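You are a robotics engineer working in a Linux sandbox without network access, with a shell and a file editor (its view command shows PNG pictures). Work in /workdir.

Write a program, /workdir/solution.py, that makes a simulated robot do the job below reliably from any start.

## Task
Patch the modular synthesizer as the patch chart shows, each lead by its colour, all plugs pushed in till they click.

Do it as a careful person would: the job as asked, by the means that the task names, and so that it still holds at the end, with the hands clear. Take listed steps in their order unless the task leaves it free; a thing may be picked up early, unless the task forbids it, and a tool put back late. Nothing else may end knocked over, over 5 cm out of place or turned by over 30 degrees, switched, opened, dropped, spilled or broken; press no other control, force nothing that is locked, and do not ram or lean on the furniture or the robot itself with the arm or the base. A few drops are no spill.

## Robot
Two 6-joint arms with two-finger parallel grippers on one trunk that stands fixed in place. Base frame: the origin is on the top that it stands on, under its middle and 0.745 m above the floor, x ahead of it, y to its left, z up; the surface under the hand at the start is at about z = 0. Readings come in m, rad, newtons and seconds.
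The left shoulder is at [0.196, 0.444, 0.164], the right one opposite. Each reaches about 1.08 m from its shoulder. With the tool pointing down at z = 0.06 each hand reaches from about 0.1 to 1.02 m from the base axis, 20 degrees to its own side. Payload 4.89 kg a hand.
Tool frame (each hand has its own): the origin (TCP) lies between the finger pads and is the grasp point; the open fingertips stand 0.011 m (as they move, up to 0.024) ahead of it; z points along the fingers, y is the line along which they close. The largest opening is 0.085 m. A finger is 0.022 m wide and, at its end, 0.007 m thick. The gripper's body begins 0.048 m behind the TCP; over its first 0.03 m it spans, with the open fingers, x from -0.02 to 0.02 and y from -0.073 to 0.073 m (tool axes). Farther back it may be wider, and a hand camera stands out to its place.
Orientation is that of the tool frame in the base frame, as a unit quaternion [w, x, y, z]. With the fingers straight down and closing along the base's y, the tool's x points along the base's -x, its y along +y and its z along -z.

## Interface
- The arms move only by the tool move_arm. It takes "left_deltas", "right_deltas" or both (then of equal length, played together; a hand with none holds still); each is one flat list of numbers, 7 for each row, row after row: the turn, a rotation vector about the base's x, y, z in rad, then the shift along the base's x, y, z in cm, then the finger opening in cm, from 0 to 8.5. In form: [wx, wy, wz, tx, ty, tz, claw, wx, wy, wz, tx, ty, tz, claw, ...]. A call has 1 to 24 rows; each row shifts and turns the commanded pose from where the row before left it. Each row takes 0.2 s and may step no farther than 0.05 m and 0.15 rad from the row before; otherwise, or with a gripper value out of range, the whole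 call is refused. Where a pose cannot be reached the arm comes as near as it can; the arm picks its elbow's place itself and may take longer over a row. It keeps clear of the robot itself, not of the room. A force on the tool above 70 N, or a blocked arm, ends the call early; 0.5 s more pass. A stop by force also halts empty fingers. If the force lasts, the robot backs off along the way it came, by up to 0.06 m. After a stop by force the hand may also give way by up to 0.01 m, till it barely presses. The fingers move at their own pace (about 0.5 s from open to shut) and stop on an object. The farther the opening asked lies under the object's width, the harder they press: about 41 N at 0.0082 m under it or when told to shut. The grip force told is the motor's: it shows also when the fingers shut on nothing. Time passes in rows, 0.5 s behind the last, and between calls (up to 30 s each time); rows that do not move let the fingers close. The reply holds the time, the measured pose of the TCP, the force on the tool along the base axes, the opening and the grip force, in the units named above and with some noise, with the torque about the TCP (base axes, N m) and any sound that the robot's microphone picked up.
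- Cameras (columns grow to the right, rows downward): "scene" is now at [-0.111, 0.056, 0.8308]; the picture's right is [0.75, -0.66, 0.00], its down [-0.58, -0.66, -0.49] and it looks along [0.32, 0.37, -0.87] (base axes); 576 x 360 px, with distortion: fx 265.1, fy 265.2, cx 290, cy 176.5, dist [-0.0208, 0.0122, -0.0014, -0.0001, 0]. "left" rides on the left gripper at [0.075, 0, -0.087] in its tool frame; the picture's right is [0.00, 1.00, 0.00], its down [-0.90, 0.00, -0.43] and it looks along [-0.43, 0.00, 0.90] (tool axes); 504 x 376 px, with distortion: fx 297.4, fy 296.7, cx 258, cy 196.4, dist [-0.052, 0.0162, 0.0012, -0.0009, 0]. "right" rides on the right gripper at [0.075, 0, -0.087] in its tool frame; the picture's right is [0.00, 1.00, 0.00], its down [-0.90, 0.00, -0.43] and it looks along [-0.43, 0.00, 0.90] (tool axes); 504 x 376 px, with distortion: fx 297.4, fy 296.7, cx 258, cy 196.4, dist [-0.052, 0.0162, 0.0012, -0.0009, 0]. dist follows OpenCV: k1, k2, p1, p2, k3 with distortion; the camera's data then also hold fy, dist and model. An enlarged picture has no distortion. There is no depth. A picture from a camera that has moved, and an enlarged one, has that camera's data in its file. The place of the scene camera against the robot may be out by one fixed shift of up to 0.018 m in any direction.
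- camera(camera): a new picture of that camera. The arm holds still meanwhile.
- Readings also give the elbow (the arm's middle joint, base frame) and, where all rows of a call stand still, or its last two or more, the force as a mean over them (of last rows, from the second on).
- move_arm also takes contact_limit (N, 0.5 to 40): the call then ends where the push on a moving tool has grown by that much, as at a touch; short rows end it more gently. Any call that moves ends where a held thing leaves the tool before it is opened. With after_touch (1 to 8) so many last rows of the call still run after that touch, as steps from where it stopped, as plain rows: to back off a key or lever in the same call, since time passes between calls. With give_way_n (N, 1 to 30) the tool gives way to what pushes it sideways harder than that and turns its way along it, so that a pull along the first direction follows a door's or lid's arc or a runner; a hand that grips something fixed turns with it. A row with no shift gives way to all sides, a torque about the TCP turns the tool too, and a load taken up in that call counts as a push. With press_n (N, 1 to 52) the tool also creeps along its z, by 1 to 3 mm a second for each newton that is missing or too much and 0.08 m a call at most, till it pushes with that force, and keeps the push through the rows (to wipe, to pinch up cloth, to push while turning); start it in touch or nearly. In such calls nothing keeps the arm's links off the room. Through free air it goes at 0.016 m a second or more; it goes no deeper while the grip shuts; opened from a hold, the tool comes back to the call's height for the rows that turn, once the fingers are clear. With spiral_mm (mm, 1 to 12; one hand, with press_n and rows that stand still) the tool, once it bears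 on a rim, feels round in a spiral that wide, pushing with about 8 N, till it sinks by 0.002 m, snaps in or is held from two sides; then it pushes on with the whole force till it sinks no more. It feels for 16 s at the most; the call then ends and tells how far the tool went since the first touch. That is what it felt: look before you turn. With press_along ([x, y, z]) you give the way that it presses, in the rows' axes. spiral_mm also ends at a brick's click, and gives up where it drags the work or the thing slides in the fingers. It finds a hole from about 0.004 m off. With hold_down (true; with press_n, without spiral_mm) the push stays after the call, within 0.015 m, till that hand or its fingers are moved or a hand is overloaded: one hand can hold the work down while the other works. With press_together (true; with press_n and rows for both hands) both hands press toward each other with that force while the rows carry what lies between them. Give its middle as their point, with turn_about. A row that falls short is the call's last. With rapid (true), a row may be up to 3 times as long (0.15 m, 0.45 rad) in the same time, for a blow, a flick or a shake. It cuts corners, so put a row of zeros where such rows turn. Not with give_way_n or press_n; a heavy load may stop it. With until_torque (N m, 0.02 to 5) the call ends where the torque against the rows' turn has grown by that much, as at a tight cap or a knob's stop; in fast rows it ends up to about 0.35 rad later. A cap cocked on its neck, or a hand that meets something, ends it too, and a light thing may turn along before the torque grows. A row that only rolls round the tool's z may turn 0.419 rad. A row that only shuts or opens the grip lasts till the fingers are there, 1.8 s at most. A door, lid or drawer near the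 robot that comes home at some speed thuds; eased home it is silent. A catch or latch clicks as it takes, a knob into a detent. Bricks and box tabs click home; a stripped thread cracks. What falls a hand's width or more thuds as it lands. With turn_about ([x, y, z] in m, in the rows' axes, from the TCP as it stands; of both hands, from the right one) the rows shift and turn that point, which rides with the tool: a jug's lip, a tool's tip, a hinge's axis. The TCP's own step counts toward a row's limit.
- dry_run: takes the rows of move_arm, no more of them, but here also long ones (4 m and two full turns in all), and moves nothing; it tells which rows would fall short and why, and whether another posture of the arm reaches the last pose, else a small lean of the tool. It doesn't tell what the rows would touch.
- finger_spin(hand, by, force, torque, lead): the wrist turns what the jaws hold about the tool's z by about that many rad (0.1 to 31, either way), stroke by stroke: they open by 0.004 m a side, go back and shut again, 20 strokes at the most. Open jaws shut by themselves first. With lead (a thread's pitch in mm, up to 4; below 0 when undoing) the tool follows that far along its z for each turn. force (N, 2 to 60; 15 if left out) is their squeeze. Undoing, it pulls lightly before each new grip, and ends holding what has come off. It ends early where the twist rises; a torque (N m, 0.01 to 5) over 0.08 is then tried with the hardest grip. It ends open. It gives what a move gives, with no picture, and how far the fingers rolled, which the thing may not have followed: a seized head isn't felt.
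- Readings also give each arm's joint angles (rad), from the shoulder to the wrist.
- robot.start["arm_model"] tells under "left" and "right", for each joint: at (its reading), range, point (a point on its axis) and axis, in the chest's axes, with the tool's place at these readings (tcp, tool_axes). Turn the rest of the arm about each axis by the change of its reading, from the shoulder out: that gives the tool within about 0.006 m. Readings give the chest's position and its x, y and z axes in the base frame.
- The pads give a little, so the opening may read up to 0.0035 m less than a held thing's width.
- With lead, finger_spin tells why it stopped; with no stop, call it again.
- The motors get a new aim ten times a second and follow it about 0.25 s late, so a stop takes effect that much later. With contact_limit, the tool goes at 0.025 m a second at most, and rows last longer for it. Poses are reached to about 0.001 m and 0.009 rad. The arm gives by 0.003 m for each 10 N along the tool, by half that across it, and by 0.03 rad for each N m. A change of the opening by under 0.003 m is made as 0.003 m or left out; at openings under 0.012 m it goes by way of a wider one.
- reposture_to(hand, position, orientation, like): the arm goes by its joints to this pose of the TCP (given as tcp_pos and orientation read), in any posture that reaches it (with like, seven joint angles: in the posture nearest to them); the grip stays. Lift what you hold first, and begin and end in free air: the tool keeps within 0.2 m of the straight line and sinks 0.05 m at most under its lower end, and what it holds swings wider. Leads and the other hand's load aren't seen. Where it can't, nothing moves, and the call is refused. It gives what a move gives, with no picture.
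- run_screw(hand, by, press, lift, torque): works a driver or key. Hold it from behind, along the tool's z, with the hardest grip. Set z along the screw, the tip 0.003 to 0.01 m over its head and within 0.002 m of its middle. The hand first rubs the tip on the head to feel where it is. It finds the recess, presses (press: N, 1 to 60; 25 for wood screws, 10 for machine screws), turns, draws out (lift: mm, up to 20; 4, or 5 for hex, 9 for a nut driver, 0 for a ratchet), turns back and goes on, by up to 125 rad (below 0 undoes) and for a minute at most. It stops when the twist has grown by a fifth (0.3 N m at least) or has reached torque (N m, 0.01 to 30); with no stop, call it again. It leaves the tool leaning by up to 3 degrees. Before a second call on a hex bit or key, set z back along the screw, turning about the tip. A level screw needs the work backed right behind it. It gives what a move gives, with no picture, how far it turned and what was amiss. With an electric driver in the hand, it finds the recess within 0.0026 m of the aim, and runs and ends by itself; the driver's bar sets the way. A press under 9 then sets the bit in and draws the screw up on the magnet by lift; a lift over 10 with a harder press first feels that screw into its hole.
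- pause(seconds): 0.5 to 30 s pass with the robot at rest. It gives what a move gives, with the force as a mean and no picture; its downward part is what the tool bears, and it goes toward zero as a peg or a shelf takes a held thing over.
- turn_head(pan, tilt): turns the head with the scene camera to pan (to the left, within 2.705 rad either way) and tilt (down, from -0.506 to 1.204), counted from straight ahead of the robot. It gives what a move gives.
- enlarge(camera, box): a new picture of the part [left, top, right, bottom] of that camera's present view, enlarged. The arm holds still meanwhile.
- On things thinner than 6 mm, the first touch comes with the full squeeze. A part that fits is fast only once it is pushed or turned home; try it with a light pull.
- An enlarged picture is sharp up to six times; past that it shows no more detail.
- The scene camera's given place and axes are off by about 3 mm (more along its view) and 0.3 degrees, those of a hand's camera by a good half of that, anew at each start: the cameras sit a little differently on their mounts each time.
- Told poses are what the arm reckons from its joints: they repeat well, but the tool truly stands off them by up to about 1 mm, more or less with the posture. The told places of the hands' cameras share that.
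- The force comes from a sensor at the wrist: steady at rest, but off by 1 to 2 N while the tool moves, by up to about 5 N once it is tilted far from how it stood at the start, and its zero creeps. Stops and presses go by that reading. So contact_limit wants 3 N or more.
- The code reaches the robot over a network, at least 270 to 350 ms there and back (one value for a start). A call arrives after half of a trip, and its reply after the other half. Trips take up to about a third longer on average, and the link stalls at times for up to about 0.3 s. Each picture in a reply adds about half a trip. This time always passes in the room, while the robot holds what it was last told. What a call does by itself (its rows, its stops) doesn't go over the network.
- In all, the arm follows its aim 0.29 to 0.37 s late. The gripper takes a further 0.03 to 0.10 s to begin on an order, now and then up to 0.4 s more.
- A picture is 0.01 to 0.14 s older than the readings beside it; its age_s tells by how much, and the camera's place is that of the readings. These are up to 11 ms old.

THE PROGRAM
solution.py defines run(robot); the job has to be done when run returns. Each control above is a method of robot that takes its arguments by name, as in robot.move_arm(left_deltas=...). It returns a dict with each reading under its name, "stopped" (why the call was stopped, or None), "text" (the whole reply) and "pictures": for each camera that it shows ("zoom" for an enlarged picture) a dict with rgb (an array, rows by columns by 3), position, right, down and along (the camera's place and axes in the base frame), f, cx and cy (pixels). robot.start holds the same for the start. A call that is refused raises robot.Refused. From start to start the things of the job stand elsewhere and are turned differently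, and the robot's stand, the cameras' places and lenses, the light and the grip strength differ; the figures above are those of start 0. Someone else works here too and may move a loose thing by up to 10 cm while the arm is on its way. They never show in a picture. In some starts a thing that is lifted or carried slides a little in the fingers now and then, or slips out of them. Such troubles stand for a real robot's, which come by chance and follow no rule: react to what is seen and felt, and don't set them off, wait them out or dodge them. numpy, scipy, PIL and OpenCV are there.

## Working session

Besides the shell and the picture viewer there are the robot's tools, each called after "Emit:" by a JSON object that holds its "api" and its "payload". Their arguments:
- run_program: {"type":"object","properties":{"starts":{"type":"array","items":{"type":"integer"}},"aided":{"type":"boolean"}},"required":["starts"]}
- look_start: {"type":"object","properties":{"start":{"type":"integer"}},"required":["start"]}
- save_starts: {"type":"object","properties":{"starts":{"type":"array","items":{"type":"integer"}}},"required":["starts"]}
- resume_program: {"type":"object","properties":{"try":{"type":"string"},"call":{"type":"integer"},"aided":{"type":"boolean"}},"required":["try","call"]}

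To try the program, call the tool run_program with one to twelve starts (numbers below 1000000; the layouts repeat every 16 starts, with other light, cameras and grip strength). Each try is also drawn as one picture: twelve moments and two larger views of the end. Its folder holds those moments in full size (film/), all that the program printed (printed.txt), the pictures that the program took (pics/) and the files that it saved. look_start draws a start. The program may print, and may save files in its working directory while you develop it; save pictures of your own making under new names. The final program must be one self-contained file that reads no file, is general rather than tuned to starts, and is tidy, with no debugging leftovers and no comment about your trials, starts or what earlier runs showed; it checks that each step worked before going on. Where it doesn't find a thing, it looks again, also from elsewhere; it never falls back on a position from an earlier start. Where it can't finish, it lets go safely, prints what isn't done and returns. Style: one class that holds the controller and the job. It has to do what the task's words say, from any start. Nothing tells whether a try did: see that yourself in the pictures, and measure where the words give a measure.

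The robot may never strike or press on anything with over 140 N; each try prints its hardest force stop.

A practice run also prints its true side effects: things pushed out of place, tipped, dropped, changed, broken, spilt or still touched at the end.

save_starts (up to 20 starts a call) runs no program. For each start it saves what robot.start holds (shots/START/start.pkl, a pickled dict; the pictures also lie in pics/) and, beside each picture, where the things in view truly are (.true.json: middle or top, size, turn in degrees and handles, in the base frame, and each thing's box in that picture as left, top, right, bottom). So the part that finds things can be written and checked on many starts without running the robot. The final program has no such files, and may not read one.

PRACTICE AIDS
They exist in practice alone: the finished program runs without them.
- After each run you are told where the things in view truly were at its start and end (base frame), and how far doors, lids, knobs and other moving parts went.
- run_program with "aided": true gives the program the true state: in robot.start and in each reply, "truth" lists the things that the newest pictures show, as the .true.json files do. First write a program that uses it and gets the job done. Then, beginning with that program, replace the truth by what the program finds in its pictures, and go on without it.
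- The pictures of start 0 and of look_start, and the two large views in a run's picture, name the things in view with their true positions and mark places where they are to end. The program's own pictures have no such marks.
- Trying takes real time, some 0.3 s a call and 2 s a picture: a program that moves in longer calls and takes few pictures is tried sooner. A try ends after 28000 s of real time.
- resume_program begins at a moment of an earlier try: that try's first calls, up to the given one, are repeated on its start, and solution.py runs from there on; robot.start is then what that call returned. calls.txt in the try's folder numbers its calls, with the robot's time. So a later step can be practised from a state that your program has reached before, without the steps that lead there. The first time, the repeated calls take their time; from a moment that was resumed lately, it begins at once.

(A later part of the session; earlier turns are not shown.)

View /workdir/tmp/m.png

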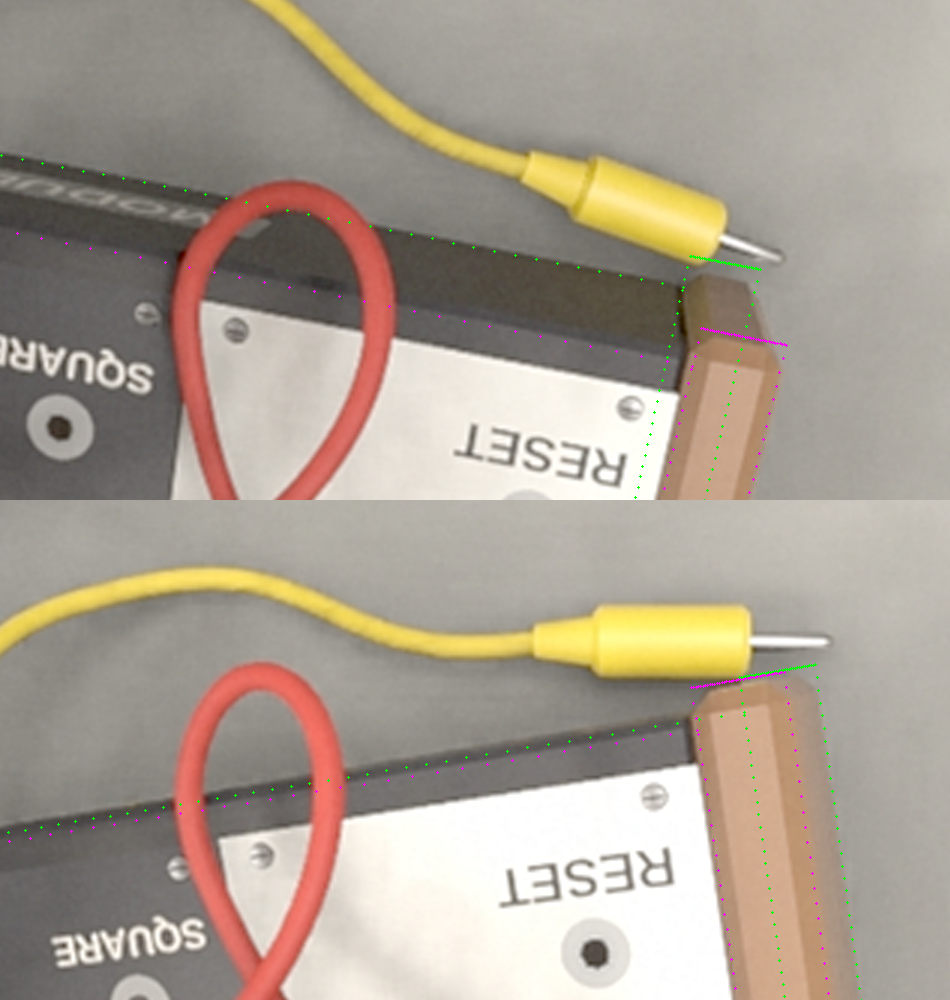

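```bash
cd /workdir && ls && wc -l src/*.py && cat mk.sh && cat src/a_head.py
```

```text
__pycache__
dev.py
exp1.py
exp2.py
exp3.py
exp4.py
exp5.py
exp6.py
exp7.py
exp8.py
exp9.py
kin.py
lg.sh
lib.py
mk.sh
mont.py
pics
pk.py
runs
shots
solution.py
src
start0
tmp
  142 src/a_head.py
  344 src/b_ctl.py
  192 src/c_see.py
  183 src/d_plug.py
  618 src/e_job.py
   81 src/z_dev.py
 1560 total
#!/bin/bash
# build a development solution.py from the parts and an experiment
cd /workdir; cat src/[a-y]_*.py src/z_dev.py $1 > solution.py; python3 -m py_compile solution.py
"""Patches a modular synthesizer as its patch chart shows.

The left hand does the work. It picks a plug up from above, the right hand holds
the plug by its pin for a moment, and the left hand takes it again nearly along
its axis, so that it can stand the plug in its jack and push it home.
"""
from contextlib import suppress

import cv2
import numpy as np
from scipy.ndimage import gaussian_filter, map_coordinates
from scipy.optimize import least_squares
from scipy.spatial.transform import Rotation

X, Y, UP = np.eye(3)
HANDS = ("left", "right")

# Arms: link lengths, and the mirror that turns the left arm into the right one.
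UPPER_ARM, FOREARM, SIDESTEP, WRIST, TOOL = 0.425, 0.392, 0.134, 0.1, 0.242
MIRROR = {"left": np.array([1.0, -1.0, 1.0]), "right": np.ones(3)}
FINGERTIP = 0.0245      # ahead of the TCP, with the fingers nearly shut
COLUMN, SHOULDER, ARM, ELBOW, LOWER_ARM, WRIST_1, WRIST_2, FLANGE, GRIPPER = range(9)
# The spheres (x, y, z, radius) round the gripper that the robot keeps off its own body.
BULK = np.array([[0, y, z, 0.042] for y in (-0.05, 0.05) for z in (-0.06, -0.03, 0)]
                + [[0, 0, -0.07, 0.08], [0, 0, -0.12, 0.08], [-0.042, 0, -0.1, 0.08]])
MAST = np.array([[-0.18 * z, 0, z, 0.075] for z in np.arange(0.05, 0.9, 0.05)])
# The right half of the table holds other people's things: boxes (low, high) that the arms stay out of.
KEEP_OUT = np.array([[[0.15, -0.9, -1], [0.8, -0.04, 0.1]], [[0.5, -0.9, -1], [0.8, -0.08, 0.27]]])
BENCH = np.array([[-0.1, -0.1, -1], [0.7, 0.9, 1]])         # where a lead can lie
UNSEEN = np.array([[0.3, -0.1, -1], [0.8, 0.95, 0.28]])     # kept out of till the chart is found
REST = {"left": np.array([0.42, 0.2, 0.45]), "right": np.array([0.42, -0.2, 0.45])}

# Synthesizer, in its own frame: x toward the knobs, y toward the first module.
PANEL_Z, MODULE = 0.055, 0.0762
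CASE = np.array([0.085, 0.166, PANEL_Z])
JACKS = np.array([[x, (1.5 - module) * MODULE + y, PANEL_Z] for module in range(4)
                  for x, y in ((-0.003, MODULE / 4), (-0.025, -MODULE / 4), (-0.049, MODULE / 4))])
KNOBS = np.array([[0.038, (3.5 - k) * MODULE / 2, PANEL_Z] for k in range(8)])
MARKS = np.vstack([JACKS, KNOBS])
RING, HOLE, DIAL = 0.0055, 0.0023, 0.013        # radii: of a jack, of its hole, of the line printed round a knob

# Patch chart: half its footprint and its height. Its face leans away from the robot and
# bears a drawing of the panel, with a legend of the leads' colours below that.
CHART = np.array([0.097, 0.21, 0.265])
CHART_LEAN, DRAWING_SCALE, DRAWING_MIDDLE = np.radians(60), 1.113, np.array([-0.002, 0, 0.164])
LEGEND = np.array([[-0.0904 - 0.02 * row, 0.1617, 0] for row in range(4)])

# Plugs are placed by the middle of the barrel's front face and the way the pin points.
PIN, PIN_RADIUS, BARREL, BARREL_RADIUS, PLUG_BODY = 0.014, 0.00175, 0.024, 0.006, 0.036
BARREL_RIMS = np.array([[0, 0.0049], [0.001, 0.0059], [0.023, 0.0059], [0.024, 0.0049]])    # (behind the front, radius)
SLEEVE_RIMS = np.array([[0.024, 0.0042], [0.036, 0.0027]])
COLOURS = {"red": (1, 14), "yellow": (51, 15), "green": (128, 28), "blue": (222, 18)}     # hue and tolerance, in degrees
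SHADOW = 0.0006         # a plug seems so much higher while the right hand's fingers shade its front
PICK = 0.013            # the place behind its front at which a plug is picked up
# Grips: the angle between tool and plug, the place behind the plug's front, the fingers' overlap.
HALFWAY_GRIP = np.radians(62), 0.016, 0.005
PLUG_GRIP = np.radians(25), 0.019, 0.008
SLEEVE_GRIP = np.radians(25), 0.034, 0.006      # bears on the barrel's back
PROUD = 0.0015                                  # a plug that stands out more is pushed again
OPEN, NARROW = 0.024, 0.017                     # the fingers' openings round a plug
# A cord runs straight on to TAIL behind a plug's front. The two such points of a lead may be SLACK apart.
TAIL, SLACK = 0.066, 0.175
CORD_RADIUS, STRIDE = 0.002, 0.008      # a cord is traced in such strides
OVER_CORDS = 0.115      # the pin of a plug this high over the panel clears the cords' arches


class Trouble(Exception):
    """A step did not work."""


class NoWay(Trouble):
    """An arm cannot get to a pose; it has not moved."""


def unit(v):
    return v / np.linalg.norm(v, axis=-1, keepdims=True)


def dot(a, b):
    return (a * b).sum(-1)


def turn(rotation_vector):
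    return Rotation.from_rotvec(rotation_vector).as_matrix()


def heading(azimuth, elevation=0.0):
    """The unit vector with this azimuth and elevation."""
    azimuth, elevation = np.broadcast_arrays(azimuth, elevation)
    flat = np.cos(elevation)
    return np.stack([np.cos(azimuth) * flat, np.sin(azimuth) * flat, np.sin(elevation)], -1)


def frame(z, x):
    """The rotation with this z axis whose x axis lies nearest to x."""
    z = unit(np.asarray(z, float))
    x = unit(x - z * dot(x, z)[..., None])
    return np.stack([x, np.cross(z, x), z + 0 * x], -1)


def grid(*ranges):
    """Every combination of the given values, as one flat array for each range."""
    return [g.ravel() for g in np.meshgrid(*ranges, indexing="ij")]


def box_distance(points, low, high):
    d = np.maximum(low - points, points - high)
    return np.linalg.norm(np.maximum(d, 0), axis=-1) + np.minimum(d.max(-1), 0)


def sphere_gap(centres_a, radii_a, centres_b, radii_b):
    """The least gap between two sets of spheres."""
    square = (dot(centres_a, centres_a)[..., :, None] + dot(centres_b, centres_b)[..., None, :]
              - 2 * centres_a @ np.swapaxes(centres_b, -1, -2))
    return (np.sqrt(np.maximum(square, 0)) - radii_a[:, None] - radii_b).min((-1, -2))


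def placed(points, place):
    """Points of a thing that stands at place (x, y, yaw), in the base frame."""
    return points @ turn(place[2] * UP).T + [place[0], place[1], 0]


def local(points, place):
    """Points of the base frame as a thing at place (x, y, yaw) has them."""
    return (points - [place[0], place[1], 0]) @ turn(place[2] * UP)


def hold_for(angle, place, overlap):
    """A plug's front and axis in the tool frame, gripped at this angle and place with this overlap."""
    axis = heading(0, np.pi / 2 - angle)
    return np.multiply.outer(FINGERTIP - overlap, UP) + np.asarray(place)[..., None] * axis, axis


def gripping(front, axis, side, hold):
    """The tool pose that has a plug, held so, at this pose, with the hand toward this side of it."""
    rotation = frame(axis, side) @ np.swapaxes(frame(hold[1], np.cross(Y, hold[1])), -1, -2)
    return front - dot(rotation, hold[0][..., None, :]), rotation


def sample(image, pixels, outside=np.nan):
    return map_coordinates(image, [pixels[..., 1], pixels[..., 0]], order=1, cval=outside)
```

```bash
cd /workdir && cat src/b_ctl.py
```

```text
class Patcher:
    """The controller of both arms, and the job."""

    def __init__(self, robot):
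        self.robot = robot
        self.state = dict(robot.start)
        self.random = np.random.default_rng(0)
        chest = np.array(self.state["chest position"])
        model = self.state["arm_model"]
        self.shoulder = {h: chest + model[h]["point"][0] for h in HANDS}
        self.limits = {h: np.delete(model[h]["range"], 2, 0).T for h in HANDS}
        self.claw = {h: min(0.085, self.state[h + "_finger_gap"]) for h in HANDS}
        lens = self.state["pictures"]["left"]
        position, rotation = self.pose("left")
        self.lens = lens
        self.eye = rotation.T @ (lens["position"] - position)
        self.eye_axes = rotation.T @ np.column_stack([lens["right"], lens["down"], lens["along"]])
        self.eye_error = np.zeros(6)
        self.white = np.ones(3)
        self.synth = None
        self.chart = None
        self.leads = []
        self.seated = {}        # jack: colour
        self.silent = set()     # the jacks whose plugs have not been heard to click
        self.refusals = np.zeros(len(JACKS))    # how often each jack has given no click
        self.pushes = np.zeros(len(JACKS))      # how often each jack's plug has been pushed again
        self.hold = None        # front and axis of the plug in the left hand, in the tool frame
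        self.tether = None      # the point that the cord of that plug is tied to
        self.end = 1            # the end of the synthesizer at which the present lead lies: 1 or -1 along its y
        self.clutter = np.zeros((0, 3))     # points of the table on which other leads lie
        self.balked = False     # whether the last try to pick a plug up has failed
        self.clicks = 0         # heard so far
        self.setbacks = 0       # with the present lead; the more, the more the choices are varied

    # ------------------------------------------------------------------ kinematics

    def pose(self, hand):
        w, x, y, z = self.state[hand + "_orientation"]
        return np.array(self.state[hand + "_tcp_pos"]), Rotation.from_quat([x, y, z, w]).as_matrix()

    def joints(self, hand):
        return np.delete(self.state[hand + "_joint angles"], 2)

    def inverse(self, hand, position, rotation):
        """Joint angles for tool poses, elbow up; NaN where out of reach."""
        mirror = MIRROR[hand]
        x, z = rotation[..., 0] * mirror, rotation[..., 2] * mirror
        wrist = (position - self.shoulder[hand]) * mirror - TOOL * z
        with np.errstate(invalid="ignore", divide="ignore"):
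            swing = (np.arctan2(wrist[..., 1], wrist[..., 0])
                     - np.arcsin(SIDESTEP / np.hypot(wrist[..., 0], wrist[..., 1])))
            ahead = heading(swing)
            side = np.cross(UP, ahead)
            link = unit(np.cross(z, side))
            far, high = dot(wrist - WRIST * link, ahead), (wrist - WRIST * link)[..., 2]
            bend = np.arccos((far ** 2 + high ** 2 - UPPER_ARM ** 2 - FOREARM ** 2) / (2 * UPPER_ARM * FOREARM))
            lift = np.arctan2(far, high) - np.arctan2(FOREARM * np.sin(bend), UPPER_ARM + FOREARM * np.cos(bend))
            pitch = lift + bend + np.arctan2(link[..., 2], dot(link, ahead))
            pitch = (pitch + 1.35) % (2 * np.pi) - 1.35
            yaw = np.arccos(np.clip(dot(z, side), -1, 1))
            roll = np.arctan2(dot(x, np.cross(link, z)), -dot(x, link))
        return np.stack([swing, lift, bend, pitch, yaw, roll], -1)

    def forward(self, hand, joints):
        """Tool poses for joint angles, and the arm as capsules (ends, radius, number of spheres)."""
        swing, lift, bend, pitch, yaw, roll = np.moveaxis(joints, -1, 0)
        ahead = heading(swing)
        side = np.cross(UP, ahead)
        upper, lower = heading(swing, np.pi / 2 - lift), heading(swing, np.pi / 2 - lift - bend)
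        link = heading(swing, pitch - lift - bend)
        z = np.cos(yaw)[..., None] * side + np.sin(yaw)[..., None] * np.cross(side, link)
        x = np.sin(roll)[..., None] * np.cross(link, z) - np.cos(roll)[..., None] * link
        side, upper, lower, link, z, x = (v * MIRROR[hand] for v in (side, upper, lower, link, z, x))
        root = self.shoulder[hand] + 0 * side
        elbow = root + UPPER_ARM * upper
        knuckle = elbow + FOREARM * lower
        wrist = knuckle + SIDESTEP * side + WRIST * link
        capsules = [(root - 0.14 * UP, root + 0.01 * UP, 0.07, 3),
                    (root + 0.04 * side, root + 0.158 * side, 0.06, 3),
                    (root + 0.138 * side + 0.07 * upper, elbow + 0.138 * side, 0.05, 7),
                    (elbow + 0.027 * side, elbow + 0.147 * side, 0.058, 3),
                    (elbow + 0.007 * side, knuckle + 0.007 * side, 0.04, 9),
                    (knuckle - 0.015 * side, knuckle + 0.127 * side, 0.04, 4),
                    (wrist - 0.112 * link, wrist, 0.04, 4),
                    (wrist - 0.02 * z, wrist + 0.11 * z, 0.04, 5)]
        return wrist + TOOL * z, frame(z, x), capsules

    @staticmethod
    def gripper_spheres(opening):
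        """The gripper as spheres (x, y, z, radius) in its tool frame."""
        half = opening / 2
        spheres = [(0, 0, -0.125, 0.04), (0.08, 0, -0.096, 0.021), (0.055, 0, -0.113, 0.012)]
        for s in (-1, 1):
            spheres += [(0, s * 0.018, -0.068, 0.02), (0, s * 0.025, -0.088, 0.02),
                        (-0.042, s * 0.008, -0.09, 0.016), (-0.042, s * 0.008, -0.108, 0.016)]
            for t in (-1, 1):
                spheres += [(t * 0.0105, s * (half + y), FINGERTIP, 0) for y in (0, 0.007)]
                spheres += [(t * 0.007, s * (half + 0.0035), z, 0.004) for z in (0.019, 0.012, 0.005, -0.003)]
                spheres += [(t * 0.005, s * (half + 0.007), -0.016, 0.009),
                            (t * 0.005, s * (half + 0.023), -0.026, 0.009),
                            (t * 0.008, s * (0.7 * half + 0.009), -0.037, 0.011),
                            (t * 0.008, s * (0.6 * half + 0.036), -0.043, 0.011),
                            (t * 0.008, s * (0.35 * half + 0.048), -0.063, 0.012)]
        return np.array(spheres)

    def body(self, hand, joints, opening=None):
        """Arm and gripper, as it is or empty with this opening, as spheres: their centres, radii and parts."""
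        position, rotation, capsules = self.forward(hand, joints)
        gripper = self.gripper_spheres(max(self.claw[hand], 0.012) if opening is None else opening)
        if hand == "left" and opening is None and self.hold is not None:
            gripper = np.vstack([gripper, np.r_[self.hold[0] + (PIN - 0.003) * self.hold[1], 0.004]])
        centres = np.stack([a + (b - a) * t for a, b, _, n in capsules for t in np.linspace(0, 1, n)], -2)
        centres = np.concatenate([centres, position[..., None, :] + gripper[:, :3] @ np.swapaxes(rotation, -1, -2)], -2)
        counts = [c[3] for c in capsules]
        radii = np.r_[np.repeat([c[2] for c in capsules], counts), gripper[:, 3]]
        return centres, radii, np.repeat(np.arange(9), counts + [len(gripper)])

    def chart_distance(self, points):
        if self.chart is None:
            return box_distance(points, *UNSEEN)
        p = local(points, self.chart)
        return np.maximum(box_distance(p, -CHART, CHART), (p + CHART[0] * X) @ heading(np.pi, np.pi / 2 - CHART_LEAN))

    def jack_distance(self, points, height):
        """How far points are from the seated plugs, taken to be this high."""
        feet = placed(JACKS[list(self.seated)], self.synth)
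        offsets = points[..., None, :] - feet
        offsets[..., 2] = np.maximum(offsets[..., 2] - height, 0)
        return np.linalg.norm(offsets, axis=-1).min(-1, initial=1) - BARREL_RADIUS

    def obstacle_distance(self, points):
        """How far points are from the table and all that stands on it."""
        distances = [points[..., 2], self.chart_distance(points)] + [box_distance(points, *box) for box in KEEP_OUT]
        if self.synth is not None:
            p = local(points, self.synth)
            knobs = np.hypot(p[..., 0] - KNOBS[0, 0], p[..., 1] % (MODULE / 2) - MODULE / 4) - 0.008
            distances += [box_distance(p, -CASE, CASE), self.jack_distance(points, PLUG_BODY - BARREL_RADIUS),
                          np.maximum(knobs, box_distance(p, -CASE, CASE + [0, 0, 0.013]))]
        return np.min(distances, 0)

    def bulk(self, hand, joints):
        position, rotation, _ = self.forward(hand, joints)
        return position[..., None, :] + BULK[:, :3] @ np.swapaxes(rotation, -1, -2), BULK[:, 3]

    def leeway(self, hand, joints, opening=None, partner=None):
        """What is left, in metres, of the room that postures need; below zero they will not do.

        With postures of the other arm given as partner, the two grippers are meant to meet.
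        """
        centres, radii, part = self.body(hand, joints, opening)
        other = HANDS[hand == "left"]
        posture = self.joints(other) if partner is None else partner
        others, other_radii, other_part = self.body(other, posture)

        def own(which):
            return centres[..., which, :], radii[which]

        def foreign(which):
            return others[..., which, :], other_radii[which]

        moving, thick = own(part > SHOULDER)
        clearance = np.select([thick > 0.03, thick > 0], [0.015, 0.002], 0.001)
        low, high = self.limits[hand]
        margins = [(self.obstacle_distance(moving) - thick - clearance).min(-1),
                   sphere_gap(moving, thick, MAST[:, :3], MAST[:, 3]),
                   sphere_gap(*own(part <= ARM), *own(part >= WRIST_1)) - 0.033,
                   sphere_gap(*own(part <= ARM), *self.bulk(hand, joints)),
                   sphere_gap(*own(part == LOWER_ARM), *own(part >= FLANGE)) - 0.015,
                   sphere_gap(*own(part < GRIPPER), others, other_radii) - 0.035,
                   sphere_gap(*own(part < FLANGE), *self.bulk(other, posture)),
                   sphere_gap(*foreign(other_part < FLANGE), *self.bulk(hand, joints)),
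                   0.3 * (np.minimum(joints - low, high - joints).min(-1) - 0.03),
                   0.3 * (np.sin(joints[..., 4]) - 0.25),
                   0.3 * (joints[..., 2] - 0.35)]
        if partner is None:
            margins.append(sphere_gap(*own(part == GRIPPER), others, other_radii) - 0.02)
        return np.nan_to_num(np.min(margins, 0), nan=-1.0)

    # ------------------------------------------------------------------ motion

    def call(self, name, **arguments):
        try:
            reply = getattr(self.robot, name)(**arguments)
        except self.robot.Refused as refusal:
            raise Trouble(f"{name} was refused: {refusal}") from refusal
        if isinstance(reply, dict):
            self.state.update(reply)
            self.clicks += any(line.startswith("heard") and "snap" in line for line in reply["text"].splitlines())
        return reply

    def rows(self, hand, positions, rotations):
        """The rows that lead from where the tool is through these poses."""
        position, rotation = self.pose(hand)
        shifts = np.diff([position, *positions], axis=0)
        chain = Rotation.from_matrix([rotation, *rotations])
        turns = (chain[1:] * chain[:-1].inv()).as_rotvec()
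        return np.column_stack([turns, 100 * shifts, np.full(len(shifts), 100 * self.claw[hand])])

    def allowed(self, hand, path):
        """Whether the robot itself would follow a path in joint space."""
        picks = np.unique(np.linspace(0, len(path) - 1, 25).round().astype(int))[1:]
        rows = self.rows(hand, *self.forward(hand, path[picks])[:2])
        return "every row is in reach" in self.call("dry_run", **{hand + "_deltas": rows.ravel().tolist()})

    def follow(self, hand, positions, rotations, **options):
        """Plays one row for each pose; returns the last reply, early where a call is stopped."""
        rows = self.rows(hand, positions, rotations)
        for first in range(0, len(rows), 24):
            reply = self.call("move_arm", **{hand + "_deltas": rows[first:first + 24].ravel().tolist()}, **options)
            if reply["stopped"]:
                break
        return reply

    def line(self, hand, position, rotation=None, step=0.03, **options):
        """Moves the tool straight to a pose."""
        start, facing = self.pose(hand)
        swing = np.zeros(3) if rotation is None else Rotation.from_matrix(rotation @ facing.T).as_rotvec()
        count = int(max(np.linalg.norm(position - start) / step, np.linalg.norm(swing) / 0.12)) + 1
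        share = np.arange(1, count + 1)[:, None] / count
        return self.follow(hand, start + share * (position - start), turn(share * swing) @ facing, **options)

    def reach(self, hand, position, rotation=None, **options):
        """Moves the tool straight to a pose at which it has to arrive."""
        reply = self.line(hand, position, rotation, **options)
        if reply["stopped"] or np.linalg.norm(self.pose(hand)[0] - position) > 0.004:
            raise Trouble(f"the {hand} hand was held up")

    def shift(self, hand, by, **options):
        return self.line(hand, self.pose(hand)[0] + by, **options)

    def advance(self, hand, by, **options):
        """Shifts the tool by this much, or by as much of it as there is room for."""
        position, rotation = self.pose(hand)
        positions = position + np.outer(np.linspace(0, 1, 16), by)
        room = self.leeway(hand, self.inverse(hand, positions, np.array([rotation] * len(positions))))
        free = np.logical_and.accumulate(room >= min(room[0], 0.003))
        return self.line(hand, positions[free.sum() - 1], **options)

    def grip(self, hand, opening):
        """Sets the fingers and returns the gap that they reach."""
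        self.claw[hand] = opening
        return self.shift(hand, np.zeros(3))[hand + "_finger_gap"]

    @staticmethod
    def joint_path(corners, step):
        legs = [np.linspace(a, b, int(np.abs(b - a).max() / step) + 2)[1:] for a, b in zip(corners, corners[1:])]
        return np.vstack([corners[0], *legs])

    def routes(self, hand, start, goal):
        """Lists of postures to pass between two others, the plainest first."""
        positions, rotations, _ = self.forward(hand, np.array([start, goal]))
        share = np.linspace(0, 1, 22)[1:-1, None]
        swing = Rotation.from_matrix(rotations[1] @ rotations[0].T).as_rotvec()
        straight = self.inverse(hand, positions[0] + share * np.diff(positions, axis=0), turn(share * swing) @ rotations[0])
        if np.abs(np.diff([start, *straight, goal], axis=0)).max() < 0.3:
            yield straight
        yield []
        for rise in (0.05, 0.1, 0.2):
            raised = self.inverse(hand, positions + rise * UP, rotations)
            yield from (raised[:1], raised[1:], raised)
        share = np.linspace(0, 1, 10)[1:-1, None]
        rotations = self.forward(hand, start + share * (goal - start))[1]
        for k in range(40):
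            bulge = np.sin(np.pi * share) * self.random.normal(0, 0.003 * k, 3)
            route = self.inverse(hand, positions[0] + share * np.diff(positions, axis=0) + bulge, rotations)
            if np.abs(np.diff([start, *route, goal], axis=0)).max() < 0.9:
                yield route
        for k in range(300):
            yield [start + (goal - start) * t + self.random.normal(0, 0.1 + 0.003 * k, 6) * [1, 0.6, 0.6, 1, 1, 0.5]
                   for t in ([0.5], [0.3, 0.7])[k % 2]]

    def stretch(self, positions, rotations):
        """How much of a tethered cord's slack these poses of the left hand take."""
        return np.linalg.norm(positions + rotations @ (self.hold[0] - TAIL * self.hold[1]) - self.tether, axis=-1)

    def plan(self, hand, goal):
        """A path in joint space that keeps clear of everything, and within the cord's reach if tethered."""
        start = self.joints(hand)
        need = min(0.01, self.leeway(hand, np.array([start, goal])).min() - 0.001)
        refusals = 0
        for route in self.routes(hand, start, goal):
            if np.isnan(route).any():
                continue
            path = self.joint_path([start, *route, goal], 0.06)
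            if hand == "left" and self.hold is not None and self.tether is not None:
                stretch = self.stretch(*self.forward(hand, path)[:2])
                if stretch.max() > max(SLACK, stretch[0], stretch[-1]) + 0.005:
                    continue
            if self.leeway(hand, path).min() >= need:
                if self.allowed(hand, path):
                    return self.joint_path([start, *route, goal], 0.004)
                refusals += 1
                self.note("refused", self.leeway(hand, goal), goal)
                if refusals == 4:
                    break
        raise NoWay(f"no free way for the {hand} arm")

    def travel(self, hand, position, rotation, speed=1.0):
        """Takes the tool to a pose by a planned path."""
        goal = self.inverse(hand, position, rotation)
        if self.leeway(hand, goal) < -0.02:
            raise NoWay(f"a pose is out of the {hand} arm's reach")
        path = self.plan(hand, goal)
        positions, rotations, _ = self.forward(hand, path)
        chain = Rotation.from_matrix(rotations)
        effort = np.max([np.linalg.norm(np.diff(positions, axis=0), axis=1) / 0.04,
                         (chain[1:] * chain[:-1].inv()).magnitude() / 0.125,
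                         np.abs(np.diff(path, axis=0)).max(1) / 0.14], 0).cumsum() / speed
        marks = np.linspace(0, effort[-1], int(effort[-1]) + 2)[1:]
        rows = np.minimum(np.searchsorted(effort, marks) + 1, len(path) - 1)
        reply = self.follow(hand, positions[rows], rotations[rows])
        if reply["stopped"] or np.linalg.norm(self.pose(hand)[0] - position) > 0.01:
            raise Trouble(f"the {hand} arm did not arrive ({reply['stopped']})")

    def travel_to_best(self, hand, positions, rotations, costs):
        """Takes the tool to the cheapest of these poses that it can get to, and returns its index."""
        order = [k for k in np.argsort(costs) if np.isfinite(costs[k])]
        for k in order[:3] + order[3::max(len(order) // 5, 1)]:
            try:
                self.travel(hand, positions[k], rotations[k])
                return k
            except NoWay:
                continue
        raise NoWay(f"the {hand} arm finds no pose that will do")

    def rest(self, hand):
        """Takes a hand up and out of the way."""
        if np.linalg.norm(self.pose(hand)[0] - REST[hand]) > 0.01:
            self.travel(hand, REST[hand], frame(-UP, -X if hand == "left" else -Y))

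    def back_off(self, hand, by=0.06):
        """Opens the fingers and draws the hand back along its own axis, if there is room."""
        self.grip(hand, OPEN)
        position, rotation = self.pose(hand)
        positions = position - np.outer([0, by], rotation[:, 2])
        here, there = self.leeway(hand, self.inverse(hand, positions, np.array([rotation] * 2)))
        if there > min(here, 0):
            self.line(hand, positions[1], step=0.015)

    def varied(self, costs):
        """Costs with a share of chance in them, so that what has failed is not just repeated."""
        return costs + self.random.normal(0, 0.08 * min(self.setbacks, 3), len(costs))
```

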